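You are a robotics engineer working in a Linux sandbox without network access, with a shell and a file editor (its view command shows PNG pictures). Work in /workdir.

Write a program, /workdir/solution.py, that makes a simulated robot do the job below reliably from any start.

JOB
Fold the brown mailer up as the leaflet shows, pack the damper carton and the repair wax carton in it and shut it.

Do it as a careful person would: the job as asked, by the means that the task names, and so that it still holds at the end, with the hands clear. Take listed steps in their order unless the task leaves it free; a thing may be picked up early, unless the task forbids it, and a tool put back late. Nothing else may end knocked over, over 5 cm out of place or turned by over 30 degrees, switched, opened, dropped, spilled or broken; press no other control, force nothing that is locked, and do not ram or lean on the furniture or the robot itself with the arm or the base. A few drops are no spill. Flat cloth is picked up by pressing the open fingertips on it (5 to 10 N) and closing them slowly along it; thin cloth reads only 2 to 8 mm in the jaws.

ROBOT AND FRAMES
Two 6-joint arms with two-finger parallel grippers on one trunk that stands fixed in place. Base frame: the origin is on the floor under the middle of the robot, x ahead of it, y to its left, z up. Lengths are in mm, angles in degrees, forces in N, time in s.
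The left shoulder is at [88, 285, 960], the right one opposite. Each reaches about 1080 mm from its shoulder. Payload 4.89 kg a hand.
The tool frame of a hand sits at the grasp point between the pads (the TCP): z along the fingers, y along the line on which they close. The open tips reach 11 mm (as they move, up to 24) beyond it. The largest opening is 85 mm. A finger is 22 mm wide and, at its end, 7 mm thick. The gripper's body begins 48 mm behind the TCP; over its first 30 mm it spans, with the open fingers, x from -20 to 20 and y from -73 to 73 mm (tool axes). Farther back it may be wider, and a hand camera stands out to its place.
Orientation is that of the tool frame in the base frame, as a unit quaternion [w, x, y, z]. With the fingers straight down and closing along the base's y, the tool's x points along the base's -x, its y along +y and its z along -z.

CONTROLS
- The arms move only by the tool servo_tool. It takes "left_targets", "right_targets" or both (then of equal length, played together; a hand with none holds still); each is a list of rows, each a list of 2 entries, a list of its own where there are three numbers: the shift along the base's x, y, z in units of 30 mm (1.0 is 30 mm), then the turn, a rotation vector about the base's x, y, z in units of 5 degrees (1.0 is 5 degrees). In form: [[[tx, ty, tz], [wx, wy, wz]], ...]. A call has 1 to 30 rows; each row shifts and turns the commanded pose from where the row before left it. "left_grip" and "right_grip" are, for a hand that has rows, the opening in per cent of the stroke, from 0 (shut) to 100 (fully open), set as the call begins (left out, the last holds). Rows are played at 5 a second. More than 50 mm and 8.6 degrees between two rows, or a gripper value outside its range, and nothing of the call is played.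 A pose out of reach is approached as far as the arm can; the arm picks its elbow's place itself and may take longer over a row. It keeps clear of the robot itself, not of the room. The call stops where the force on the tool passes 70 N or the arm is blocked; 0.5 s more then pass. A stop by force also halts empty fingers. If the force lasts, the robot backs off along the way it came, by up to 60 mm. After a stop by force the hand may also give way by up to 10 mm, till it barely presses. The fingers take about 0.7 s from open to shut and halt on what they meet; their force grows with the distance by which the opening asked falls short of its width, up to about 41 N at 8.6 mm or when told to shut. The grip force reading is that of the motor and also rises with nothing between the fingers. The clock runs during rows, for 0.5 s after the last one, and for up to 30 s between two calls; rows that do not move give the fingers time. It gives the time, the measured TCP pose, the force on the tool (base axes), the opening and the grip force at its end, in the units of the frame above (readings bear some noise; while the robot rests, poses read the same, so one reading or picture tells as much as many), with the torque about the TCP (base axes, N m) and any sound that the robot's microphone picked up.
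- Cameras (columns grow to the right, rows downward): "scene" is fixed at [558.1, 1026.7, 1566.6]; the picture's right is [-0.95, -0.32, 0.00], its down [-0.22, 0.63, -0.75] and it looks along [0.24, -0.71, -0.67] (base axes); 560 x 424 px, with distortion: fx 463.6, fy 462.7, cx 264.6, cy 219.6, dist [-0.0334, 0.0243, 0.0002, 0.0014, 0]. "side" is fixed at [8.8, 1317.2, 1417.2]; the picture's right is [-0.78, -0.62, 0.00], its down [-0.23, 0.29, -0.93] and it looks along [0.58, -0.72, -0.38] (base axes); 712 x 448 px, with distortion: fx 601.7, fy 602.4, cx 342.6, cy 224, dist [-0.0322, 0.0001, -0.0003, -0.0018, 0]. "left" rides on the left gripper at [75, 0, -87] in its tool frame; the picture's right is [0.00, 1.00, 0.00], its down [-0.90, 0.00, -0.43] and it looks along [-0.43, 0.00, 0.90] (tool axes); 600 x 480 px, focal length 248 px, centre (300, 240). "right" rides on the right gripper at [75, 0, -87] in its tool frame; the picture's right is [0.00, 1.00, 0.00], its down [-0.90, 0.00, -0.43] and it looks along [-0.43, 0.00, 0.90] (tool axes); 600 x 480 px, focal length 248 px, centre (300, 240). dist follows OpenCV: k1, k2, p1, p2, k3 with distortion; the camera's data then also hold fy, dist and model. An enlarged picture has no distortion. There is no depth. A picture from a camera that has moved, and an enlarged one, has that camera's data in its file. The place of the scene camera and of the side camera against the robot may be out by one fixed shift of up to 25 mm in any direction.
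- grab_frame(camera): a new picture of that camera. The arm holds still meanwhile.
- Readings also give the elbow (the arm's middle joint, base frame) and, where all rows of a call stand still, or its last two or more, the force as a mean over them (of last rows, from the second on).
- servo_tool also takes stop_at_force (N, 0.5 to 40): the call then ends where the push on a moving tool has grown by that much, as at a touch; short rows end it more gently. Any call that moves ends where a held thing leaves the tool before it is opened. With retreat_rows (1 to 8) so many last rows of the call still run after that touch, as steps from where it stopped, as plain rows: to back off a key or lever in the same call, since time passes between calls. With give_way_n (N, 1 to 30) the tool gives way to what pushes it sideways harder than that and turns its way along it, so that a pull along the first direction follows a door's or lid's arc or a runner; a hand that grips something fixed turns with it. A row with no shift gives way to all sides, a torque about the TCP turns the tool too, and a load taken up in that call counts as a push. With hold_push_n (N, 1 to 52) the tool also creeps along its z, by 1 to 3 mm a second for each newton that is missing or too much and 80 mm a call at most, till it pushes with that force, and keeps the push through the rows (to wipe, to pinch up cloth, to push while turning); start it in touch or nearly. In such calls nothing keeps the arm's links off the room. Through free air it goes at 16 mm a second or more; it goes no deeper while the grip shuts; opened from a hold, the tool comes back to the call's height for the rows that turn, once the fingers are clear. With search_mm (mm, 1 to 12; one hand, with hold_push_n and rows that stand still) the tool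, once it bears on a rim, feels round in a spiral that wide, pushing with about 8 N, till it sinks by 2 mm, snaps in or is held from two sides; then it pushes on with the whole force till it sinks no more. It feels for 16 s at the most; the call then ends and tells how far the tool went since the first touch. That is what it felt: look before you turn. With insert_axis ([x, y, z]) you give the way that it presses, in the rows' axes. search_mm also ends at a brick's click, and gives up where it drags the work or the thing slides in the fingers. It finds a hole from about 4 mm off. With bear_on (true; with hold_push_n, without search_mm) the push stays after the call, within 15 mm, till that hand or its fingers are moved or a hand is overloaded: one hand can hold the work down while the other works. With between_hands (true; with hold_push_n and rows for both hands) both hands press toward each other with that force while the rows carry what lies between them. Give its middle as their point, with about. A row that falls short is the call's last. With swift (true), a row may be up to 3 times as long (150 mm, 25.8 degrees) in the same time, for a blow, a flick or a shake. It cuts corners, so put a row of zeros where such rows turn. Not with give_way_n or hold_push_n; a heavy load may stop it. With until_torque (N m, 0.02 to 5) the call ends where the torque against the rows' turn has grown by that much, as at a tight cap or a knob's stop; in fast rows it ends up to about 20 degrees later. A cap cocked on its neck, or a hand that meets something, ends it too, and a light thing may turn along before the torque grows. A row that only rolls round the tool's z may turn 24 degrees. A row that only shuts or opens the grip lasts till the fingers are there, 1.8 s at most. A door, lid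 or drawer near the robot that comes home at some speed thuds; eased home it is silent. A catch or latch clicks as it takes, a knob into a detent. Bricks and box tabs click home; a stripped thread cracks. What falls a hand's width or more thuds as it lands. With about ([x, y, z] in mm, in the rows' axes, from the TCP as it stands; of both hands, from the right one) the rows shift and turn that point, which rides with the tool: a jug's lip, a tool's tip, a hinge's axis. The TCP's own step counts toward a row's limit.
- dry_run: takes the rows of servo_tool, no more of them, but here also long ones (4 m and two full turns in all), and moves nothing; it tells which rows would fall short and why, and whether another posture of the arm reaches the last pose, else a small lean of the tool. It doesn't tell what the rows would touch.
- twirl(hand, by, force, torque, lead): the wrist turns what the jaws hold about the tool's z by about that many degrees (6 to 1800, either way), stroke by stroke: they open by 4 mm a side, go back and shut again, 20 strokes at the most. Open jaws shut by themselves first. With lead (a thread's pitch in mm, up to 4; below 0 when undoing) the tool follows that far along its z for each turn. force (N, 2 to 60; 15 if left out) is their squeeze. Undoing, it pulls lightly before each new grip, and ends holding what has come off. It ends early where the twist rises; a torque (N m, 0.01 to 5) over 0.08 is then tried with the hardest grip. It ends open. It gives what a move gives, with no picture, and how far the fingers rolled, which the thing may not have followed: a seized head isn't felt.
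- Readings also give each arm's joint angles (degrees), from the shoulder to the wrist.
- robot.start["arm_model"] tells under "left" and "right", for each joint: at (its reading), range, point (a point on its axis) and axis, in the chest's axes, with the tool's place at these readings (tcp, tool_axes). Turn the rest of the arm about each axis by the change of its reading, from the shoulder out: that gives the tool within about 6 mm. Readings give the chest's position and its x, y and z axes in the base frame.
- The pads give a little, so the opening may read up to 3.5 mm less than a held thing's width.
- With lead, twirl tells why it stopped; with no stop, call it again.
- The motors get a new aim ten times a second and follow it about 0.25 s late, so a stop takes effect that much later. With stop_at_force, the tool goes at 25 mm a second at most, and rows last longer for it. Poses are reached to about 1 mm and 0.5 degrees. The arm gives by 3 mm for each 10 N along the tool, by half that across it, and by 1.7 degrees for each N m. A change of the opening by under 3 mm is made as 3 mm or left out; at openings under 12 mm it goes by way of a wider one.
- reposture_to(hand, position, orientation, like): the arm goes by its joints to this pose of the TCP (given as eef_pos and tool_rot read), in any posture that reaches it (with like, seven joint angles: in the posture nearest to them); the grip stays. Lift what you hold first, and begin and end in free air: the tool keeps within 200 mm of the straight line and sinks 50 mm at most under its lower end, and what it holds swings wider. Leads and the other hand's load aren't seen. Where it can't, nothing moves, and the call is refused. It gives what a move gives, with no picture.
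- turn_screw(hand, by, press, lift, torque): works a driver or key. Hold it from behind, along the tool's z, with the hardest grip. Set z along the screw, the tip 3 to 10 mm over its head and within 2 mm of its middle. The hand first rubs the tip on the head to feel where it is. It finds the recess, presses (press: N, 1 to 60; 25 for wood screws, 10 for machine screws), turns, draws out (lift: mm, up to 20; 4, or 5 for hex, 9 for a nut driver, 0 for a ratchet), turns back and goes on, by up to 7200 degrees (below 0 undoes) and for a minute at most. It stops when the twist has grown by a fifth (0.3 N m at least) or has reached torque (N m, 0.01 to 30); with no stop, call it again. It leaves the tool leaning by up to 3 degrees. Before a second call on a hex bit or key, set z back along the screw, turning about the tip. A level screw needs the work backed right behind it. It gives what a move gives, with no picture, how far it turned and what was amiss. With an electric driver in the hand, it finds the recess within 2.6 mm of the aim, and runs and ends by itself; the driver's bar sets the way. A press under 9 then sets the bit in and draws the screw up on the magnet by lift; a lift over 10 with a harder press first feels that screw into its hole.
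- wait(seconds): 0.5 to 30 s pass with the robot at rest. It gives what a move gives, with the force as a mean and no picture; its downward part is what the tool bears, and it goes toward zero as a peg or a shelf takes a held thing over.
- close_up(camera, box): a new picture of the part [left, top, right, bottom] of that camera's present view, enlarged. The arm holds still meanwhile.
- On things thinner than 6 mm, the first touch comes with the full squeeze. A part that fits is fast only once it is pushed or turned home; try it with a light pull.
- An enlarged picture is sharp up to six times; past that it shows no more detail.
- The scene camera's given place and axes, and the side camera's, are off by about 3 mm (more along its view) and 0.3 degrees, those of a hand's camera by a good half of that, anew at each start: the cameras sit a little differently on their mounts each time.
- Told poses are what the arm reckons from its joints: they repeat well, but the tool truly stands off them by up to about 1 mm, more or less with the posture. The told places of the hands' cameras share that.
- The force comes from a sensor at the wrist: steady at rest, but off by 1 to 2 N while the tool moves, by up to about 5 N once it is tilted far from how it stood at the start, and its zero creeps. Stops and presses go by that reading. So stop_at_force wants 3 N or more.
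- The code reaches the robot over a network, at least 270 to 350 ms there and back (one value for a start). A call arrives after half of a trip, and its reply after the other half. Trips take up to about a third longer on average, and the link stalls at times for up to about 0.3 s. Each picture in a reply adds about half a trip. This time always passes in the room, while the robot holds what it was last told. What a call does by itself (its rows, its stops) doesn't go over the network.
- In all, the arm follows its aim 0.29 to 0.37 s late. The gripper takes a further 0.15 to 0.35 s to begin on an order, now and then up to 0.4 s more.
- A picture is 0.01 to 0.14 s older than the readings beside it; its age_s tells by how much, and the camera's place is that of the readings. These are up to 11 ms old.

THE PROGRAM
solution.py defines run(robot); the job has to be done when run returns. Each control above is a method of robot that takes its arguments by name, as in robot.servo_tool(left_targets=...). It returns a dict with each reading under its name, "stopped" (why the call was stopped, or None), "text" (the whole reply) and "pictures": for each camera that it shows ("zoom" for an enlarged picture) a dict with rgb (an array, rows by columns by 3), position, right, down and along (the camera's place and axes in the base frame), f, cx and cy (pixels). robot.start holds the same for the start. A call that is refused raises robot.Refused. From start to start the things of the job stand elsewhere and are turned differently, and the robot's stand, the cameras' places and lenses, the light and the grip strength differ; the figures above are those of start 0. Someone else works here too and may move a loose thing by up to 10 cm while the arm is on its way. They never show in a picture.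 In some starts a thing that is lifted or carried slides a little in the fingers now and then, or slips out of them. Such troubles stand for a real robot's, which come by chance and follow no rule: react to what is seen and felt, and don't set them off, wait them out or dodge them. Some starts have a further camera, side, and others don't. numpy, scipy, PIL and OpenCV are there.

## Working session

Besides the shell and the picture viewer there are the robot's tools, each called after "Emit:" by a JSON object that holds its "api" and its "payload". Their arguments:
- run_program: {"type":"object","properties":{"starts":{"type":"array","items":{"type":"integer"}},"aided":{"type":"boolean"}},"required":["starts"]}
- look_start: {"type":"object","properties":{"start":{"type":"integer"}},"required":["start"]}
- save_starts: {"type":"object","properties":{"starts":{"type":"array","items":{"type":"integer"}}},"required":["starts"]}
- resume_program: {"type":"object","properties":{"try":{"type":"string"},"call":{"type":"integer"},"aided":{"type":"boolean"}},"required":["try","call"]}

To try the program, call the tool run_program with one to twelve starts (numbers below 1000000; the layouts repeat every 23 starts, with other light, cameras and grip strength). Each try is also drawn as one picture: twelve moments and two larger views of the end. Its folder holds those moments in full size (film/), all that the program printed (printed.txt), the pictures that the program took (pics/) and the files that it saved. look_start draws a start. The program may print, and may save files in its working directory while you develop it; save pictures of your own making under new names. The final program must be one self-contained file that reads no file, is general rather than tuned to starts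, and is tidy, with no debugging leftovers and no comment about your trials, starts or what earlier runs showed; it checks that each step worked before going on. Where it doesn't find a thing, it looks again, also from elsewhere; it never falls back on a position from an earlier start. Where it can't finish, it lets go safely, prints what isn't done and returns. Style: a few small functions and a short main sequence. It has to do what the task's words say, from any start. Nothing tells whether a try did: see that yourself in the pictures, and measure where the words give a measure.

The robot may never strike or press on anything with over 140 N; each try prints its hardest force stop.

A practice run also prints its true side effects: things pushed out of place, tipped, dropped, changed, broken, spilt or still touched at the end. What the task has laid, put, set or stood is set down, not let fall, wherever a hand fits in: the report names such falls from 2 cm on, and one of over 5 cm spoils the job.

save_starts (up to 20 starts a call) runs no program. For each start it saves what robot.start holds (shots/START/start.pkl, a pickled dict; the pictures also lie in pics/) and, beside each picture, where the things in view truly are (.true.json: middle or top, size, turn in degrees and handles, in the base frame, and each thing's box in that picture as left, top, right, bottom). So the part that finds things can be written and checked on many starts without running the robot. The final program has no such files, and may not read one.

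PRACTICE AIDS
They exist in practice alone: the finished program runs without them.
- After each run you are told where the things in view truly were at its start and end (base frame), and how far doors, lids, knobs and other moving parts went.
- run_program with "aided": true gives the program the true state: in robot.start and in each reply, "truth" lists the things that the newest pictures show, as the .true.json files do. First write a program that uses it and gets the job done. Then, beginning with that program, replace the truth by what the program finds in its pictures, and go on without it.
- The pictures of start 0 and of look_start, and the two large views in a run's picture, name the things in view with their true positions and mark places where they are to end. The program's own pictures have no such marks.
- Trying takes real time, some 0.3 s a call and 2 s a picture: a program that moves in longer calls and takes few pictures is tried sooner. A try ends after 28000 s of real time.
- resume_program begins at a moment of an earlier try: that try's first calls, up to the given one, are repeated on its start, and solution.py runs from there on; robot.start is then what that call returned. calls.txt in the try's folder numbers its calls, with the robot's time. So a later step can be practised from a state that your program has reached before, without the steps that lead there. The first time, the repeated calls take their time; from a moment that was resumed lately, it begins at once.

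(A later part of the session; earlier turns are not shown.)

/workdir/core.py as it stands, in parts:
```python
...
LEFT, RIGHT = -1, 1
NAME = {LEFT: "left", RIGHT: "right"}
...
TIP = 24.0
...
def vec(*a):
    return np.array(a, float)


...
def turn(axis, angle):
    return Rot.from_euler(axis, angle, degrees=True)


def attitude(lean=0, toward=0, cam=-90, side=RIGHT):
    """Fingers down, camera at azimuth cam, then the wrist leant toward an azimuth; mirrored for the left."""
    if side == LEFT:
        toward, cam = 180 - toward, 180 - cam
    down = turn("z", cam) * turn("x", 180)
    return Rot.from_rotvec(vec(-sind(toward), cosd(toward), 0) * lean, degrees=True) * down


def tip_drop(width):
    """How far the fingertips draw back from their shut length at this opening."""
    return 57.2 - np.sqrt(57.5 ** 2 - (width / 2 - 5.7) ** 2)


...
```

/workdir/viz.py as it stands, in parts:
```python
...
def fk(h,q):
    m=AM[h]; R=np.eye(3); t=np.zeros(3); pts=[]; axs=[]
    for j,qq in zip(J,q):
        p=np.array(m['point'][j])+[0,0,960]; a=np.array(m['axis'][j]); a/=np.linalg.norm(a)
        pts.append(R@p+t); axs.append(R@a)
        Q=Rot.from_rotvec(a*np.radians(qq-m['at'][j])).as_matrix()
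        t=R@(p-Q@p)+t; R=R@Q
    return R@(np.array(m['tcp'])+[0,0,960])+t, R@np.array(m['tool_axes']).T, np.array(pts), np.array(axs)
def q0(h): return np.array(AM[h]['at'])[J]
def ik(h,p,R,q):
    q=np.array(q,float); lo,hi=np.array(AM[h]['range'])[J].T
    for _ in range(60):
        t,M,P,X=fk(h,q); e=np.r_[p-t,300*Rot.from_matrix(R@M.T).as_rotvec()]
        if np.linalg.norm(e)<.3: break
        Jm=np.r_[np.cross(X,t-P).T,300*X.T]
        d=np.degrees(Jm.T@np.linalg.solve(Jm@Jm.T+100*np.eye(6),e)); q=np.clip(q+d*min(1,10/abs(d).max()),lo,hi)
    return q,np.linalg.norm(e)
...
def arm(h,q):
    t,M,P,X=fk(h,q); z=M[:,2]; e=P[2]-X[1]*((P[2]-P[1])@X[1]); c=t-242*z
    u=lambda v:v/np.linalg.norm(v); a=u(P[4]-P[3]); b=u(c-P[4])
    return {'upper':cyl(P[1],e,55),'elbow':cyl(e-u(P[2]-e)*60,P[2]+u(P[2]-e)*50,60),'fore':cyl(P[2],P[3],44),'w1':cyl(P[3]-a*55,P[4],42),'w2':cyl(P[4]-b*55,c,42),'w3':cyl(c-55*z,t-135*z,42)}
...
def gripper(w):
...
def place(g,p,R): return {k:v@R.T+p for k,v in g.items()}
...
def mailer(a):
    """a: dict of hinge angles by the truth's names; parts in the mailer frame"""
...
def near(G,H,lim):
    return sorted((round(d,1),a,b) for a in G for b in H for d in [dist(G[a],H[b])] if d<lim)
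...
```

```bash
cd /workdir && cat dev.py mk.sh t.py && cat viz.py show.py
```

```text
# ---- development only
import pickle
class Spy:
    def __init__(s,robot):
        s.r=robot; s.start=robot.start; s.Refused=robot.Refused; s.T={}; s.log=[]; s.n=0; s.tag=''; s.note(robot.start)
    def note(s,r):
        for t in r.get('truth') or []: s.T[t['name'].replace('brown mailer ','')]=t
        if 'left_eef_pos' in r: s.log.append((s.n,s.tag,{k:v for k,v in r.items() if k.startswith(('left_','right_','time'))},dict(s.T)))
    def __getattr__(s,n):
        def f(**k):
            r=getattr(s.r,n)(**k); s.n+=1; s.note(r)
            if n=='servo_tool':
                x=[l for l in r['text'].split('\n') if not l.startswith(('time','left_','right_','chest','left joints','right joints')) and l.strip()]
                if x and 'as much as was asked' not in x[0] and not ('hold_push_n' in k and not r['stopped'] and 'sound' not in r['text']): print('   !',s.n,' | '.join(x)[:230])
            return r
        return f
    def save(s): pickle.dump(s.log,open('log.pkl','wb'))
def true_pose(T):
    c=np.array(T['brown mailer']['centre']); y=T['brown mailer']['yaw']
    a,b=T.get('left outer wall'),T.get('right outer wall')
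    if a and b:
        d=np.array(b['pivot'])-a['pivot']; yy=np.degrees(np.arctan2(d[1],d[0]))
        if abs(yy-y)<.8: y=yy; c=(c+np.array(b['pivot'])+a['pivot'])/3
    return c[0],c[1],y
def abbr(n): return ''.join(w[0] for w in n.split())
def show(a,tag,*parts):
    T=a.robot.T; a.robot.log[-1]=(a.robot.n,tag)+a.robot.log[-1][2:]
    f=lambda v:' '.join('%.0f'%x for x in v); c=a.axes.inv().apply(np.array(T['brown mailer']['centre'])-a.origin)
    print('#%d %s: L %s F %s | R %s F %s | M %s y%.0f t%s'%(a.robot.n,tag,f(a.at(LEFT)),f(a.force(LEFT)),f(a.at(RIGHT)),f(a.force(RIGHT)),f(c),T['brown mailer']['yaw'],T['brown mailer'].get('tilt')),
          ' '.join('%s=%.0f'%(abbr(n),t['now']) for n,t in T.items() if 'now' in t and abs(t['now'])>.7 and (not parts or abbr(n) in parts)))
def watch(a,cam='side',z=40,r=200):
    c=a.robot.cams[cam]; d=a.origin+a.axes.apply([0,40,z])-c['position']; w=d@c['along']
    x,y,h=c['f']*(d@c['right'])/w+c['cx'],c['f']*(d@c['down'])/w+c['cy'],c['f']*r/w
    H,W=c['rgb'].shape[:2]
    a.robot.close_up(camera=cam,box=[int(max(0,x-1.3*h)),int(max(0,y-h)),int(min(W,x+1.3*h)),int(min(H,y+h))])
def run(robot):
    r=Spy(robot); r.cams=dict(robot.start.get('pictures') or {})
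    try: main(r)
    finally: r.save()
cat core.py $2 dev.py $1 > solution.py
def main(r):
    a=Arms(r); a.set_frame(*true_pose(r.T)); watch(a,'scene',r=230)
    R=attitude(0,0,-90)
    a.move({LEFT:(vec(0,0,120),R)},{LEFT:85}); a.move({LEFT:(vec(0,0,0),R)})
    a.move({LEFT:(vec(0,0,-20),R)},stop_at_force=4); show(a,'touch')
    p=a.at(LEFT)
    a.move({LEFT:[(p,R)]*4},hold_push_n=8); show(a,'press')
    a.move({LEFT:(p+[-70,0,0],R)},step=10,hold_push_n=8); show(a,'left 70')
    a.move({LEFT:(p+[-70,0,0],turn('z',20)*R)},angle=3,hold_push_n=8); show(a,'turn 20')
    a.move({LEFT:(p+[-70,0,0],R)},angle=3,hold_push_n=20); show(a,'turn back')
    a.move({LEFT:(p+[-70,-58,0],R)},step=10,hold_push_n=8); show(a,'front 58')
    a.move({LEFT:a.shifted(LEFT,0,0,100)})
    a.set_frame(*true_pose(r.T))
    a.move({LEFT:(vec(-150,180,120),attitude(45,0,-90,LEFT))},{LEFT:0})
    R=attitude(0,0,0); c=vec(20,-67,-10)
    a.move({RIGHT:(c+[0,0,100],R)},{RIGHT:85}); a.move({RIGHT:(c+[0,0,10],R)}); a.move({RIGHT:(c+[0,0,-8],R)},stop_at_force=4); show(a,'touch')
    piv=vec(20,-85,0); p=a.at(RIGHT)
    for t in (5,10,15,20):
        Q=turn('x',t); a.move({RIGHT:(piv+Q.apply(p-piv),Q*R)},angle=2); show(a,'rock %d'%t)
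    watch(a,'side')
    a.move({RIGHT:(p,R)},angle=2); show(a,'back')
    a.move({RIGHT:a.shifted(RIGHT,0,0,100)})
"""offline kinematics, clearances and drawing (development only)"""
import numpy as np, cv2, pickle
from scipy.spatial import ConvexHull
from scipy.spatial.transform import Rotation as Rot
from scipy.optimize import nnls
AM=pickle.load(open('/workdir/shots/0/start.pkl','rb'))['arm_model']
J=[0,1,3,4,5,6]
def fk(h,q):
    m=AM[h]; R=np.eye(3); t=np.zeros(3); pts=[]; axs=[]
    for j,qq in zip(J,q):
        p=np.array(m['point'][j])+[0,0,960]; a=np.array(m['axis'][j]); a/=np.linalg.norm(a)
        pts.append(R@p+t); axs.append(R@a)
        Q=Rot.from_rotvec(a*np.radians(qq-m['at'][j])).as_matrix()
        t=R@(p-Q@p)+t; R=R@Q
    return R@(np.array(m['tcp'])+[0,0,960])+t, R@np.array(m['tool_axes']).T, np.array(pts), np.array(axs)
def q0(h): return np.array(AM[h]['at'])[J]
def ik(h,p,R,q):
    q=np.array(q,float); lo,hi=np.array(AM[h]['range'])[J].T
    for _ in range(60):
        t,M,P,X=fk(h,q); e=np.r_[p-t,300*Rot.from_matrix(R@M.T).as_rotvec()]
        if np.linalg.norm(e)<.3: break
        Jm=np.r_[np.cross(X,t-P).T,300*X.T]
        d=np.degrees(Jm.T@np.linalg.solve(Jm@Jm.T+100*np.eye(6),e)); q=np.clip(q+d*min(1,10/abs(d).max()),lo,hi)
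    return q,np.linalg.norm(e)
def cyl(a,b,r,n=12):
    d=(b-a)/np.linalg.norm(b-a); x=np.cross(d,[.3,.5,.8]); x/=np.linalg.norm(x); y=np.cross(d,x)
    c=np.array([x*np.cos(t)+y*np.sin(t) for t in np.arange(n)*2*np.pi/n])*r
    return np.r_[a+c,b+c]
def arm(h,q):
    t,M,P,X=fk(h,q); z=M[:,2]; e=P[2]-X[1]*((P[2]-P[1])@X[1]); c=t-242*z
    u=lambda v:v/np.linalg.norm(v); a=u(P[4]-P[3]); b=u(c-P[4])
    return {'upper':cyl(P[1],e,55),'elbow':cyl(e-u(P[2]-e)*60,P[2]+u(P[2]-e)*50,60),'fore':cyl(P[2],P[3],44),'w1':cyl(P[3]-a*55,P[4],42),'w2':cyl(P[4]-b*55,c,42),'w3':cyl(c-55*z,t-135*z,42)}
def tipz(w): return np.sqrt(57.5**2-(w/2-5.7)**2)-33
def prism(yz,hx): return np.array([[s*hx,y,z] for y,z in yz for s in(-1,1)],float)
def gripper(w):
    T=tipz(w); g={}; a=w/2; k=1-w/85; dy,dz=62-6.5*k,-87.6+23.8*k
    for s,n in((1,'+'),(-1,'-')):
        f=lambda L:[(s*y,z) for y,z in L]
        g['pad'+n]=prism(f([(a,T),(a+7.3,T),(a+7.3,T-37.5),(a,T-37.5)]),11)
        g['fol'+n]=prism(f([(a+7,T-6),(a+11,T-6),(a+13,T-9),(a+14,T-38),(a+14,T-50),(a+2,T-48),(a+2,T-37)]),7.5)
        g['lnk'+n]=prism(f([(a+13,T-41),(a+2,T-46),(8,-80),(19,-80)]),19.5)
        g['cpl'+n]=prism(f([(a+23,T-45),(a+30.5,T-48),(dy+6,dz),(dy,dz-7),(31,-90),(a+15,T-54)]),13.5)
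    g['base']=cyl(np.array([0,0,-138.]),np.array([0,0,-85.]),39); g['palm']=prism([(-38,-90),(38,-90),(25,-60),(-25,-60)],19)
    c=np.array([75,0,-87.]); al=np.array([-.43,0,.9]); dn=np.array([-.9,0,-.43])
    g['cam']=np.array([c+al*i+dn*j+[0,k,0] for i in(0,-26) for j in(-13,13) for k in(-14,14)])
    g['blk']=np.array([[x,y,z] for x in(-38,-57) for y in(-14,14) for z in(-78,-112)],float)
    g['stalk']=cyl(np.array([35,0,-112.]),c-al*14,6,6)
    return g
def place(g,p,R): return {k:v@R.T+p for k,v in g.items()}
EAR=[(0,2.5),(49,2.5),(52,6),(52,44.5),(27,58.5),(0,60.5)]
WING=[(0,2),(10,4),(18,7.5),(27,14),(36,23),(45,35),(53,48),(53,83),(0,102)]
def mailer(a):
    """a: dict of hinge angles by the truth's names; parts in the mailer frame"""
    out={}
    def T(p=(0,0,0),ax='x',d=0):
        m=np.eye(4); m[:3,:3]=Rot.from_euler(ax,d,degrees=True).as_matrix(); m[:3,3]=p; return m
    def add(n,m,poly): out[n]=(np.array([[x,y,z,1] for x,y in poly for z in(-1.5,1.5)])@m.T)[:,:3]
    rc=lambda x0,x1,y0,y1:[(x0,y0),(x1,y0),(x1,y1),(x0,y1)]
    F=T((0,0,1.5)); add('floor',F,rc(-93,93,-56.5,56.5)); g=lambda n:a.get(n,0)
    W={}
    for n,e,H in(('front',-1,62),('back',1,63.3)):
        W[n]=m=F@T((0,e*56.5,0),'x',e*g(n+' wall')); add(n+' wall',m,rc(-90,90,0,e*H))
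        for s,sn in((1,'right'),(-1,'left')):
            nm=f'{sn} {n} ear'; add(nm,m@T((s*90,0,0),'y',-s*g(nm)),[(s*x,e*y) for x,y in EAR])
    L=W['back']@T((0,63.3,0),'x',g('lid')); add('lid',L,rc(-82,82,0,108.5))
    add('tuck flap',L@T((0,108.5,0),'x',g('tuck flap')),[(-77,0),(77,0),(77,38),(72,50),(58,56.5),(-58,56.5),(-72,50),(-77,38)])
    for s,sn in((1,'right'),(-1,'left')):
        add(sn+' lid wing',L@T((s*82,0,0),'y',-s*g(sn+' lid wing')),[(s*x,y) for x,y in WING])
        m=F@T((s*93,0,0),'y',-s*g(sn+' outer wall')); add(sn+' outer wall',m,rc(0,s*63,-57.5,57.5))
        m=m@T((s*63,0,0),'y',-s*g(sn+' wall top')); add(sn+' wall top',m,rc(0,s*6.4,-53.5,53.5))
        m=m@T((s*6.4,0,0),'y',-s*g(sn+' inner wall')); add(sn+' inner wall',m,[(0,-53.5),(s*60,-51),(s*60,51),(0,53.5)])
    return out
def dist(A,B):
    ca,cb=A.mean(0),B.mean(0); d=np.linalg.norm(ca-cb)-np.linalg.norm(A-ca,axis=1).max()-np.linalg.norm(B-cb,axis=1).max()
    if d>60: return d
    M=np.r_[np.c_[(A-ca).T,-(B-ca).T],[1e4*(np.arange(len(A)+len(B))<len(A)),1e4*(np.arange(len(A)+len(B))>=len(A))]]
    return nnls(M,np.array([0,0,0,1e4,1e4]),maxiter=500)[1]
def near(G,H,lim):
    return sorted((round(d,1),a,b) for a in G for b in H for d in [dist(G[a],H[b])] if d<lim)
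def draw(groups,az,el,centre,span,size=(500,420)):
    a,e=np.radians([az,el]); f=-np.array([np.cos(a)*np.cos(e),np.sin(a)*np.cos(e),np.sin(e)]); r=np.array([-np.sin(a),np.cos(a),0]); d=np.cross(f,r)
    W,H=size; s=W/span; im=np.full((H,W,3),250,np.uint8); Z=np.full((H,W),1e9); ID=np.zeros((H,W),int); k=0
    for parts,col in groups:
        for P in parts.values():
            Q=(P-centre)@np.c_[r,d,f]*s+[W/2,H/2,0]; k+=1
            x0,y0=np.clip(np.floor(Q[:,:2].min(0)),0,[W,H]).astype(int); x1,y1=np.clip(np.ceil(Q[:,:2].max(0))+1,0,[W,H]).astype(int)
            if x1<=x0 or y1<=y0: continue
            E=np.unique(ConvexHull(Q).equations.round(6),axis=0); X,Y=np.meshgrid(np.arange(x0,x1),np.arange(y0,y1))
            lo=np.full(X.shape,-1e9); hi=-lo.copy(); sh=np.zeros(X.shape)
            for n in E:
                nz=n[2] if abs(n[2])>1e-6 else 1e-6; t=-(n[0]*X+n[1]*Y+n[3])/nz
                if nz<0: m=t>lo; lo[m]=t[m]; sh[m]=.62+.38*(-.35*n[0]-.55*n[1]-.75*n[2])
                else: hi=np.minimum(hi,t)
            m=(lo<=hi)&(lo<Z[y0:y1,x0:x1]); Z[y0:y1,x0:x1][m]=lo[m]; ID[y0:y1,x0:x1][m]=k
            im[y0:y1,x0:x1][m]=np.clip(sh[m][:,None]*np.array(col),0,255)
    im[:-1,:-1][(ID[1:,:-1]!=ID[:-1,:-1])|(ID[:-1,1:]!=ID[:-1,:-1])]=30
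    return im
def label(im,t): cv2.putText(im,str(t),(4,16),0,.5,(0,0,200),1,cv2.LINE_AA); return im
def sheet(ims,nc,f='m.png'):
    ims=list(ims)+[ims[0]*0+255]*(-len(ims)%nc); cv2.imwrite(f,np.vstack([np.hstack(ims[i:i+nc]) for i in range(0,len(ims),nc)]))
CARD=(110,180,230); LC=(230,170,130); RC=(140,210,140)
"""show.py run [calls...] [-v az,el ...] : draw logged states"""
import sys,glob; from viz import *
A=sys.argv[1:]; run=glob.glob('runs/%03d_*'%int(A[0]))[0]; L=pickle.load(open(run+'/log.pkl','rb'))
views=[tuple(map(float,v[1:].split(','))) for v in A[1:] if v[0]=='v'] or [(-60,25)]
span=([float(v[1:]) for v in A[1:] if v[0]=='s']+[520])[0]; ctr=([list(map(float,v[1:].split(','))) for v in A[1:] if v[0]=='c']+[[0,20,90]])[0]
ns=[int(v) for v in A[1:] if v[0].isdigit()] or [l[0] for l in L if l[1]]
ims=[]
for n in ns:
    _,tag,r,T=[l for l in L if l[0]<=n][-1]; m=T['brown mailer']; o=np.array(m['centre'])-[0,0,1]; M=Rot.from_euler('z',m['yaw'],degrees=True).as_matrix()
    if m.get('tilt',0)>1.5 and 'front wall' in T and 'left outer wall' in T:
        u=-np.array(T['front wall']['axis']); v=np.array(T['left outer wall']['axis']); B=Rot.align_vectors([u,v],[[1,0,0],[0,1,0]])[0].as_matrix()
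    else: B=M
    loc=lambda G:{k:(v-[o[0],o[1],740])@M for k,v in G.items()}
    box=loc(place(mailer({k:t['now'] for k,t in T.items() if 'now' in t}),o,B)); H={}
    for h in('left','right'):
        q=r[h+'_tool_rot']; H[h]=loc({**place(gripper(max(0,r[h+'_width'])),np.array(r[h+'_eef_pos']),Rot.from_quat(q[1:]+q[:1]).as_matrix()),**{k:v for k,v in arm(h,np.array(r[h+'_joint angles'])[J]).items() if k[0]=='w' or span>700}})
    C={k:loc(place({0:np.array([[x,y,z] for x in(-.5,.5) for y in(-.5,.5) for z in(-.5,.5)])*t['size']},np.array(t['centre']),Rot.from_euler('z',t['yaw'],degrees=True).as_matrix()))[0] for k,t in T.items() if 'carton' in k or 'board' in k}
    if '-n' in A: print(n,tag,'LR',near(H['left'],H['right'],25)[:2],'L',near(H['left'],box,1.5)[:4],'R',near(H['right'],box,1.5)[:4])
    for az,el in views: ims.append(label(draw([(box,CARD),(H['left'],LC),(H['right'],RC),(C,(90,90,220))],az,el,np.array(ctr),span,(400,340)),f'{n} {tag}'))
sheet(ims,4 if len(ims)>3 else len(ims))
```

View /workdir/start0/pics/000_scene.png

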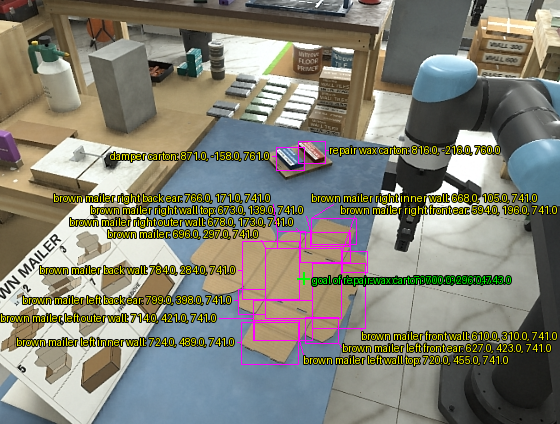

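```bash
cd /workdir && cat dump.py rect.py mont.py; python3 dump.py 2>&1 | head -60; ls runs; nproc; free -g
```

```text
import json,glob,pickle,numpy as np
for s in range(40):
    T={}
    for f in glob.glob(f'shots/{s}/pics/*.true.json'):
        for t in json.load(open(f))['things']: T[t['name']]=t
    d=pickle.load(open(f'shots/{s}/start.pkl','rb'))
    m=T.get('brown mailer',{})
    print(s,m.get('centre'),m.get('size'),m.get('yaw'),'|',[(n[:6],t['centre'],t['size'],t['yaw']) for n,t in T.items() if 'mailer' not in n], d['chest position'][2], len(T))
    if s in(0,1,2): print(list(T))
import numpy as np, cv2, json
def load(f):
    c=json.load(open(f[:-4]+'.json')); c={k:(np.array(v) if isinstance(v,list) else v) for k,v in c.items()}
    c['rgb']=cv2.imread(f)[:,:,::-1].copy(); return c
def proj(c,P):
    d=np.asarray(P,float)-c['position']; z=d@c['along']; x=d@c['right']/z; y=d@c['down']/z
    if 'dist' in c:
        k1,k2,p1,p2,k3=c['dist']; r=x*x+y*y; g=1+k1*r+k2*r*r+k3*r**3
        x,y=x*g+2*p1*x*y+p2*(r+2*x*x), y*g+p1*(r+2*y*y)+2*p2*x*y
    return np.stack([c['f']*x+c['cx'],c.get('fy',c['f'])*y+c['cy']],-1)
def rect(c,o,yaw,ur,vr,s,z):
    a=np.radians(yaw); U=np.array([np.cos(a),np.sin(a),0]); V=np.array([-np.sin(a),np.cos(a),0])
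    u,v=np.meshgrid(np.arange(ur[0],ur[1],1/s),np.arange(vr[1],vr[0],-1/s))
    P=np.array([o[0],o[1],z])+u[...,None]*U+v[...,None]*V
    p=(proj(c,P)-0.5).astype(np.float32)
    return cv2.remap(c['rgb'],p[...,0],p[...,1],cv2.INTER_CUBIC)
def grid(im,ur,vr,s,st=20):
    im=im.copy()
    for u in range(int(np.ceil(ur[0]/st))*st,ur[1],st):
        x=int((u-ur[0])*s); cv2.putText(im,str(u),(x-10,12),0,.4,(255,255,0))
        for v in range(int(np.ceil(vr[0]/10))*10,vr[1],10):
            for uu in (0,10): cv2.circle(im,(x+int(uu*s),int((vr[1]-v)*s)),1,(255,0,0),-1)
    for v in range(int(np.ceil(vr[0]/st))*st,vr[1],st): cv2.putText(im,str(v),(0,int((vr[1]-v)*s)+4),0,.4,(255,255,0))
    return im
import sys
from PIL import Image
out=sys.argv[1]; nc=int(sys.argv[2]); w=int(sys.argv[3]); fs=sys.argv[4:]
ims=[Image.open(f).convert('RGB') for f in fs]
ims=[i.resize((w,int(i.height*w/i.width)),Image.LANCZOS) for i in ims]
h=max(i.height for i in ims)
W=Image.new('RGB',(w*nc,h*((len(ims)+nc-1)//nc)))
for k,i in enumerate(ims): W.paste(i,(w*(k%nc),h*(k//nc)))
W.save(out)
0 [696.0, 297.0, 741.0] [186.0, 113.0, 3.0] -98.0 | [('damper', [871.0, -158.0, 761.0], [95.0, 48.0, 19.0], 136.0), ('repair', [816.0, -216.0, 760.0], [105.0, 36.0, 17.0], 136.0)] 960.0 16
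['brown mailer', 'damper carton', 'brown mailer inside', 'repair wax carton', 'brown mailer front wall', 'brown mailer left front ear', 'brown mailer right front ear', 'brown mailer left outer wall', 'brown mailer left wall top', 'brown mailer left inner wall', 'brown mailer right outer wall', 'brown mailer back wall', 'brown mailer right wall top', 'brown mailer left back ear', 'brown mailer right inner wall', 'brown mailer right back ear']
1 [758.0, 210.0, 741.0] [186.0, 113.0, 3.0] -114.0 | [('damper', [665.0, -166.0, 761.0], [95.0, 48.0, 19.0], -60.0), ('repair', [734.0, -126.0, 760.0], [105.0, 36.0, 17.0], -60.0), ('spares', [693.0, -150.0, 746.0], [140.0, 170.0, 12.0], -60.0)] 960.0 16
['brown mailer', 'damper carton', 'brown mailer inside', 'repair wax carton', 'spares board', 'brown mailer left front ear', 'brown mailer front wall', 'brown mailer left outer wall', 'brown mailer left wall top', 'brown mailer left inner wall', 'brown mailer right inner wall', 'brown mailer right wall top', 'brown mailer right back ear', 'brown mailer right outer wall', 'brown mailer left back ear', 'brown mailer right front ear']
2 [752.0, 47.0, 741.0] [186.0, 113.0, 3.0] -77.0 | [('damper', [800.0, -305.0, 761.0], [95.0, 48.0, 19.0], 87.0), ('repair', [720.0, -300.0, 760.0], [105.0, 36.0, 17.0], 87.0), ('spares', [768.0, -303.0, 746.0], [140.0, 170.0, 12.0], 87.0)] 959.9 16
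['brown mailer', 'damper carton', 'brown mailer inside', 'repair wax carton', 'brown mailer left front ear', 'brown mailer left wall top', 'brown mailer left inner wall', 'brown mailer left outer wall', 'brown mailer front wall', 'brown mailer left back ear', 'spares board', 'brown mailer back wall', 'brown mailer left lid wing', 'brown mailer right front ear', 'brown mailer right outer wall', 'brown mailer right inner wall']
3 [700.0, 196.0, 741.0] [186.0, 113.0, 3.0] -80.0 | [('damper', [794.0, -120.0, 761.0], [95.0, 48.0, 19.0], -151.0), ('repair', [833.0, -190.0, 760.0], [105.0, 36.0, 17.0], -151.0), ('spares', [810.0, -148.0, 746.0], [140.0, 170.0, 12.0], -151.0)] 960.2 16
4 [678.0, 264.0, 741.0] [186.0, 113.0, 3.0] -86.0 | [('damper', [870.0, -144.0, 761.0], [95.0, 48.0, 19.0], 158.0), ('repair', [840.0, -218.0, 760.0], [105.0, 36.0, 17.0], 158.0)] 960.0 16
5 [726.0, 61.0, 741.0] [186.0, 113.0, 3.0] -61.0 | [('damper', [783.0, -276.0, 761.0], [95.0, 48.0, 19.0], 121.0), ('repair', [714.0, -317.0, 760.0], [105.0, 36.0, 17.0], 121.0), ('spares', [755.0, -292.0, 746.0], [140.0, 170.0, 12.0], 121.0)] 960.0 16
6 [757.0, 228.0, 741.0] [186.0, 113.0, 3.0] -123.0 | [('damper', [752.0, -182.0, 761.0], [95.0, 48.0, 19.0], 114.0), ('repair', [679.0, -214.0, 760.0], [105.0, 36.0, 17.0], 114.0), ('spares', [723.0, -195.0, 746.0], [140.0, 170.0, 12.0], 114.0)] 960.2 16
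7 [775.0, 204.0, 741.0] [186.0, 113.0, 3.0] -126.0 | [('damper', [780.0, -50.0, 761.0], [95.0, 48.0, 19.0], 143.0), ('repair', [732.0, -114.0, 760.0], [105.0, 36.0, 17.0], 143.0), ('spares', [761.0, -75.0, 746.0], [140.0, 170.0, 12.0], 143.0)] 960.1 15
8 [723.0, 146.0, 741.0] [186.0, 113.0, 3.0] -103.0 | [('damper', [864.0, -259.0, 761.0], [95.0, 48.0, 19.0], 7.0), ('repair', [854.0, -179.0, 760.0], [105.0, 36.0, 17.0], 7.0), ('spares', [860.0, -227.0, 746.0], [140.0, 170.0, 12.0], 7.0)] 960.1 16
9 [709.0, 235.0, 741.0] [186.0, 113.0, 3.0] -90.0 | [('damper', [816.0, -109.0, 761.0], [95.0, 48.0, 19.0], 84.0), ('repair', [737.0, -101.0, 760.0], [105.0, 36.0, 17.0], 84.0)] 959.9 16
10 [759.0, 68.0, 741.0] [186.0, 113.0, 3.0] -76.0 | [('damper', [779.0, -310.0, 761.0], [95.0, 48.0, 19.0], 54.0), ('repair', [714.0, -263.0, 760.0], [105.0, 36.0, 17.0], 54.0), ('spares', [753.0, -291.0, 746.0], [140.0, 170.0, 12.0], 54.0)] 960.0 16
11 [787.0, 192.0, 741.0] [186.0, 113.0, 3.0] -72.0 | [('damper', [763.0, -160.0, 761.0], [95.0, 48.0, 19.0], -80.0), ('repair', [841.0, -145.0, 760.0], [105.0, 36.0, 17.0], -80.0), ('spares', [794.0, -154.0, 746.0], [140.0, 170.0, 12.0], -80.0)] 959.9 15
12 [732.0, 288.0, 741.0] [186.0, 113.0, 3.0] -94.0 | [('damper', [756.0, -120.0, 761.0], [95.0, 48.0, 19.0], -32.0), ('repair', [798.0, -52.0, 760.0], [105.0, 36.0, 17.0], -32.0), ('spares', [773.0, -93.0, 746.0], [140.0, 170.0, 12.0], -32.0)] 960.0 16
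13 [729.0, 207.0, 741.0] [186.0, 113.0, 3.0] -86.0 | [('damper', [871.0, -185.0, 761.0], [95.0, 48.0, 19.0], 66.0), ('repair', [798.0, -152.0, 760.0], [105.0, 36.0, 17.0], 66.0)] 960.0 13
14 [751.0, 13.0, 741.0] [186.0, 113.0, 3.0] -69.0 | [('damper', [786.0, -311.0, 761.0], [95.0, 48.0, 19.0], -176.0), ('repair', [792.0, -391.0, 760.0], [105.0, 36.0, 17.0], -176.0), ('spares', [789.0, -343.0, 746.0], [140.0, 170.0, 12.0], -176.0)] 960.0 15
15 [769.0, 134.0, 741.0] [186.0, 113.0, 3.0] -64.0 | [('damper', [803.0, -259.0, 761.0], [95.0, 48.0, 19.0], -17.0), ('repair', [826.0, -182.0, 760.0], [105.0, 36.0, 17.0], -17.0)] 959.9 16
16 [749.0, 210.0, 741.0] [186.0, 113.0, 3.0] -93.0 | [('damper', [713.0, -159.0, 761.0], [95.0, 48.0, 19.0], -51.0), ('repair', [775.0, -108.0, 760.0], [105.0, 36.0, 17.0], -51.0), ('spares', [738.0, -139.0, 746.0], [140.0, 170.0, 12.0], -51.0)] 960.0 16
17 [780.0, 240.0, 741.0] [186.0, 113.0, 3.0] -107.0 | [('damper', [890.0, -60.0, 761.0], [95.0, 48.0, 19.0], -112.0), ('repair', [964.0, -90.0, 760.0], [105.0, 36.0, 17.0], -112.0)] 959.8 15
18 [750.0, 272.0, 741.0] [186.0, 113.0, 3.0] -127.0 | [('damper', [896.0, -110.0, 761.0], [95.0, 48.0, 19.0], 128.0), ('repair', [833.0, -159.0, 760.0], [105.0, 36.0, 17.0], 128.0)] 960.1 16
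19 [776.0, 98.0, 741.0] [186.0, 113.0, 3.0] -117.0 | [('damper', [947.0, -240.0, 761.0], [95.0, 48.0, 19.0], 82.0), ('repair', [868.0, -229.0, 760.0], [105.0, 36.0, 17.0], 82.0), ('spares', [915.0, -236.0, 746.0], [140.0, 170.0, 12.0], 82.0)] 960.1 16
20 [774.0, 100.0, 741.0] [186.0, 113.0, 3.0] -137.0 | [('damper', [745.0, -256.0, 761.0], [95.0, 48.0, 19.0], 134.0), ('repair', [687.0, -311.0, 760.0], [105.0, 36.0, 17.0], 134.0), ('spares', [722.0, -278.0, 746.0], [140.0, 170.0, 12.0], 134.0)] 960.0 16
21 [780.0, 290.0, 741.0] [186.0, 113.0, 3.0] -105.0 | [('damper', [816.0, -165.0, 761.0], [95.0, 48.0, 19.0], -5.0), ('repair', [824.0, -85.0, 760.0], [105.0, 36.0, 17.0], -5.0), ('spares', [819.0, -133.0, 746.0], [140.0, 170.0, 12.0], -5.0)] 960.0 15
22 [765.0, 313.0, 741.0] [186.0, 113.0, 3.0] -118.0 | [('damper', [776.0, -101.0, 761.0], [95.0, 48.0, 19.0], 3.0), ('repair', [771.0, -21.0, 760.0], [105.0, 36.0, 17.0], 3.0), ('spares', [774.0, -69.0, 746.0], [140.0, 170.0, 12.0], 3.0)] 960.0 15
23 [696.0, 297.0, 741.0] [186.0, 113.0, 3.0] -98.0 | [('damper', [871.0, -158.0, 761.0], [95.0, 48.0, 19.0], 136.0), ('repair', [816.0, -216.0, 760.0], [105.0, 36.0, 17.0], 136.0)] 959.9 16
24 [758.0, 210.0, 741.0] [186.0, 113.0, 3.0] -114.0 | [('damper', [665.0, -166.0, 761.0], [95.0, 48.0, 19.0], -60.0), ('repair', [734.0, -126.0, 760.0], [105.0, 36.0, 17.0], -60.0), ('spares', [693.0, -150.0, 746.0], [140.0, 170.0, 12.0], -60.0)] 960.1 16
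25 [752.0, 47.0, 741.0] [186.0, 113.0, 3.0] -77.0 | [('damper', [800.0, -305.0, 761.0], [95.0, 48.0, 19.0], 87.0), ('repair', [720.0, -300.0, 760.0], [105.0, 36.0, 17.0], 87.0), ('spares', [768.0, -303.0, 746.0], [140.0, 170.0, 12.0], 87.0)] 960.1 16
26 [700.0, 196.0, 741.0] [186.0, 113.0, 3.0] -80.0 | [('damper', [794.0, -120.0, 761.0], [95.0, 48.0, 19.0], -151.0), ('repair', [833.0, -190.0, 760.0], [105.0, 36.0, 17.0], -151.0), ('spares', [810.0, -148.0, 746.0], [140.0, 170.0, 12.0], -151.0)] 960.0 16
27 [678.0, 264.0, 741.0] [186.0, 113.0, 3.0] -86.0 | [('damper', [870.0, -144.0, 761.0], [95.0, 48.0, 19.0], 158.0), ('repair', [840.0, -218.0, 760.0], [105.0, 36.0, 17.0], 158.0)] 960.2 16
28 [726.0, 61.0, 741.0] [186.0, 113.0, 3.0] -61.0 | [('damper', [783.0, -276.0, 761.0], [95.0, 48.0, 19.0], 121.0), ('repair', [714.0, -317.0, 760.0], [105.0, 36.0, 17.0], 121.0), ('spares', [755.0, -292.0, 746.0], [140.0, 170.0, 12.0], 121.0)] 960.0 16
29 [757.0, 228.0, 741.0] [186.0, 113.0, 3.0] -123.0 | [('damper', [752.0, -182.0, 761.0], [95.0, 48.0, 19.0], 114.0), ('repair', [679.0, -214.0, 760.0], [105.0, 36.0, 17.0], 114.0), ('spares', [723.0, -195.0, 746.0], [140.0, 170.0, 12.0], 114.0)] 959.9 16
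30 [775.0, 204.0, 741.0] [186.0, 113.0, 3.0] -126.0 | [('damper', [780.0, -50.0, 761.0], [95.0, 48.0, 19.0], 143.0), ('repair', [732.0, -114.0, 760.0], [105.0, 36.0, 17.0], 143.0), ('spares', [761.0, -75.0, 746.0], [140.0, 170.0, 12.0], 143.0)] 960.1 16
31 [723.0, 146.0, 741.0] [186.0, 113.0, 3.0] -103.0 | [('damper', [864.0, -259.0, 761.0], [95.0, 48.0, 19.0], 7.0), ('repair', [854.0, -179.0, 760.0], [105.0, 36.0, 17.0], 7.0)] 960.0 16
32 [709.0, 235.0, 741.0] [186.0, 113.0, 3.0] -90.0 | [('damper', [816.0, -109.0, 761.0], [95.0, 48.0, 19.0], 84.0), ('repair', [737.0, -101.0, 760.0], [105.0, 36.0, 17.0], 84.0), ('spares', [785.0, -106.0, 746.0], [140.0, 170.0, 12.0], 84.0)] 960.3 15
33 [759.0, 68.0, 741.0] [186.0, 113.0, 3.0] -76.0 | [('damper', [779.0, -310.0, 761.0], [95.0, 48.0, 19.0], 54.0), ('repair', [714.0, -263.0, 760.0], [105.0, 36.0, 17.0], 54.0), ('spares', [753.0, -291.0, 746.0], [140.0, 170.0, 12.0], 54.0)] 959.9 16
34 [787.0, 192.0, 741.0] [186.0, 113.0, 3.0] -72.0 | [('damper', [763.0, -160.0, 761.0], [95.0, 48.0, 19.0], -80.0), ('repair', [841.0, -145.0, 760.0], [105.0, 36.0, 17.0], -80.0), ('spares', [794.0, -154.0, 746.0], [140.0, 170.0, 12.0], -80.0)] 960.1 16
35 [732.0, 288.0, 741.0] [186.0, 113.0, 3.0] -94.0 | [('damper', [756.0, -120.0, 761.0], [95.0, 48.0, 19.0], -32.0), ('repair', [798.0, -52.0, 760.0], [105.0, 36.0, 17.0], -32.0), ('spares', [773.0, -93.0, 746.0], [140.0, 170.0, 12.0], -32.0)] 960.0 16
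36 [729.0, 207.0, 741.0] [186.0, 113.0, 3.0] -86.0 | [('damper', [871.0, -185.0, 761.0], [95.0, 48.0, 19.0], 66.0), ('repair', [798.0, -152.0, 760.0], [105.0, 36.0, 17.0], 66.0)] 960.2 16
37 [751.0, 13.0, 741.0] [186.0, 113.0, 3.0] -69.0 | [('damper', [786.0, -311.0, 761.0], [95.0, 48.0, 19.0], -176.0), ('repair', [792.0, -391.0, 760.0], [105.0, 36.0, 17.0], -176.0), ('spares', [789.0, -343.0, 746.0], [140.0, 170.0, 12.0], -176.0)] 959.9 15
38 [769.0, 134.0, 741.0] [186.0, 113.0, 3.0] -64.0 | [('damper', [803.0, -259.0, 761.0], [95.0, 48.0, 19.0], -17.0), ('repair', [826.0, -182.0, 760.0], [105.0, 36.0, 17.0], -17.0), ('spares', [812.0, -228.0, 746.0], [140.0, 170.0, 12.0], -17.0)] 960.1 16
39 [749.0, 210.0, 741.0] [186.0, 113.0, 3.0] -93.0 | [('damper', [713.0, -159.0, 761.0], [95.0, 48.0, 19.0], -51.0), ('repair', [775.0, -108.0, 760.0], [105.0, 36.0, 17.0], -51.0), ('spares', [738.0, -139.0, 746.0], [140.0, 170.0, 12.0], -51.0)] 960.0 16
003_start0
004_start0
005_start9
006_start9
007_start9
008_start9
009_start9
010_start9
011_start9
012_start0
013_start9
2
               total        used        free      shared  buff/cache   available
Mem:               3           0           3           0           0           3
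Swap:              0           0           0
```

```bash
cd /workdir
cat > chk.py <<'E'
from viz import *
from core import *
def G(pose,w=0):
    p,R=pose; M=R.as_matrix(); return place(gripper(w),p-M@[0,0,TIP],M)
def TAB(edge=-85): return {'table':np.array([[u,v,z] for u in(-600,600) for v in(edge,600) for z in(0,-30)],float)}
def A(h,pose,xy=(660,250),yaw=-90,q=None):
    Z=turn('z',yaw); o=vec(*xy,740); p,R=pose; n=NAME[h]; M=(Z*R).as_matrix(); t=o+Z.apply(p)-M@[0,0,TIP]
    q=q0(n) if q is None else q; t0,M0,_,_=fk(n,q); d=Rot.from_matrix(M@M0.T).as_rotvec()
    for k in np.linspace(.1,1,10): q,e=ik(n,t0+(t-t0)*k,Rot.from_rotvec(d*k).as_matrix()@M0,q)
    return {k:(v-o)@Z.as_matrix() for k,v in arm(n,q).items()},q,e
def ang(**k):
    names=['front wall','back wall','lid','tuck flap']+[f'{s} {p}' for s in('left','right') for p in('front ear','back ear','outer wall','wall top','inner wall','lid wing')]
    ab={''.join(w[0] for w in n.split()):n for n in names}; return {ab[a]:v for a,v in k.items()}
def short(L,n=3): return ' '.join('%s/%s:%.0f'%(a,''.join(w[0] for w in b.split()) if ' ' in b else b,d) for d,a,b in L[:n])
E
cat > /tmp/a.py <<'E'
import sys; sys.path.insert(0,'/workdir')
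from chk import *
for lean,az,c,w in((55,-30,(62,-35),85),(55,-45,(55,-45),85),(55,-20,(70,-45),60),(58,-60,(50,-50),85),(58,-90,(40,-60),85),(55,0,(85,-38),60)):
    R=attitude(lean,az,az+180); p=vec(*c,3+9)+R.apply([0,0,tip_drop(w)])
    g=G((p,R),w); a,q,e=A(RIGHT,(p,R)); print(lean,az,c,w,'tab',short(near(g,TAB(),15),2),'q',q.round(),e.round())
    for t in(130,140,150,160):
        m=mailer(ang(bw=t,l=9)); m={k:v for k,v in m.items() if any(s in k for s in('back','lid','tuck'))}
        print('   ',t,short(near({**g,**a},m,15)))
E
python3 /tmp/a.py
```

```text
55 -30 (62, -35) 85 tab pad+/table:3 pad-/table:3 q [ 31.  61.  92. 204.  66. 162.] 0.0
    130 base/rlw:5 lnk+/rlw:7 cam/lid:9
    140 base/rlw:0 lnk+/rlw:0 palm/rlw:0
    150 base/rlw:0 fol+/rbe:0 fol+/rlw:0
    160 cpl-/lid:0 cpl-/tf:0 fol+/bw:0
55 -45 (55, -45) 85 tab pad+/table:3 pad-/table:3 q [ 36.  61.  92. 208.  83. 175.] 0.0
    130 cam/tf:0 stalk/tf:6 cam/lid:8
    140 base/rlw:2 cpl+/rlw:2 palm/rlw:3
    150 cpl+/rlw:0 fol+/rlw:0 lnk+/rlw:0
    160 cpl-/tf:0 fol+/rlw:0 fol-/lid:0
55 -20 (70, -45) 60 tab pad+/table:3 pad-/table:3 q [ 27.  59.  94. 199.  56. 152.] 0.0
    130 base/rlw:5 cpl+/rlw:11 palm/rlw:13
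    140 cpl+/rlw:0 lnk+/rlw:0 palm/rlw:0
    150 fol+/rlw:0 lnk+/rlw:0 lnk-/rlw:0
    160 cpl-/lid:0 fol+/rlw:0 fol-/lid:0
58 -60 (50, -50) 85 tab pad+/table:3 pad-/table:3 q [ 42.  63.  89. 210. 100. 175.] 61.0
    130 cam/tf:0 stalk/tf:2 cam/lid:13
    140 stalk/tf:4 cam/tf:8 base/tf:10
    150 base/tf:0 cpl+/rlw:0 lnk+/rlw:0
    160 base/tf:0 cpl+/rlw:0 cpl-/tf:0
58 -90 (40, -60) 85 tab pad+/table:3 pad-/table:3 q [  52.   67.   77.  188.  132. -146.] 0.0
    130 cam/tf:0 stalk/tf:14
    140 stalk/tf:0 cam/tf:3
    150 base/tf:0 palm/tf:2 lnk+/tf:4
    160 base/tf:0 cpl+/rlw:0 cpl+/tf:0
55 0 (85, -38) 60 tab pad+/table:3 pad-/table:3 q [ 22.  58.  89. 176.  41. 125.] 0.0
    130 cpl+/rbe:0 lnk+/rlw:4 palm/rlw:8
    140 cpl+/rbe:0 lnk+/rlw:0 palm/rlw:4
    150 cpl+/rbe:0 fol+/rbe:0 lnk-/rlw:0
    160 cpl-/rlw:0 fol+/bw:0 fol+/rbe:0
```

```bash
cd /workdir && grep -n "left the tool" -r runs/013_start9/printed.txt runs/013_start9/calls.txt | head; sed -n 1,14p runs/013_start9/calls.txt | cut -c1-260; cat runs/013_start9/printed.txt | head -30 | cut -c1-250
```

```text
runs/013_start9/printed.txt:7:   ! 10 stopped in row 3 (left hand): the held thing left the tool; the commanded pose is now the measured one
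1 0.3 s close_up
2 2.8 s servo_tool
3 4.5 s servo_tool
4 6.2 s servo_tool
5 8.1 s servo_tool
6 10.7 s servo_tool
7 13.1 s servo_tool
8 15.4 s servo_tool
9 17.8 s servo_tool
10 19.1 s servo_tool
11 21.5 s servo_tool
12 27.0 s servo_tool
13 28.8 s servo_tool
14 30.5 s servo_tool
#4 touch: L 0 0 -10 F -0 -0 1 | R 805 -299 211 F -0 -0 -0 | M 0 0 1 y-90 t0 
#5 press: L 0 0 -10 F -1 -3 9 | R 805 -299 211 F -0 -0 0 | M 0 0 1 y-90 t0 
#6 left 70: L -69 -0 -11 F 3 -1 6 | R 805 -299 211 F -0 -0 0 | M -49 1 1 y-92 t0 
#7 turn 20: L -70 0 -10 F -2 -1 8 | R 805 -299 211 F -0 0 -0 | M -49 0 1 y-92 t0 
#8 turn back: L -69 3 -13 F 2 0 18 | R 805 -299 211 F -0 -0 0 | M -49 0 1 y-92 t0 
#9 front 58: L -69 -59 -12 F -0 2 4 | R 805 -299 211 F -0 -0 -0 | M -49 -50 1 y-91 t0 
   ! 10 stopped in row 3 (left hand): the held thing left the tool; the commanded pose is now the measured one
#14 touch: L -150 180 120 F -0 -1 0 | R 20 -68 -10 F 0 -1 2 | M 0 0 1 y-91 t0 
#15 rock 5: L -150 180 120 F -0 -0 0 | R 20 -67 -7 F 0 1 2 | M 0 -1 2 y-91 t0 fw=-2
#16 rock 10: L -150 180 120 F -0 -1 0 | R 20 -67 -6 F -0 0 2 | M 0 -1 8 y-91 t4 fw=-3
#17 rock 15: L -150 180 120 F -1 -0 0 | R 20 -66 -4 F -0 -1 3 | M 0 -2 14 y-91 t7 fw=-3
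#18 rock 20: L -150 180 120 F -0 -1 0 | R 20 -66 -2 F -0 -1 2 | M 0 -3 21 y-91 t13 fw=-3
#20 back: L -150 180 120 F -1 -1 0 | R 20 -68 -10 F -0 -0 0 | M 0 -1 2 y-91 t0 
```

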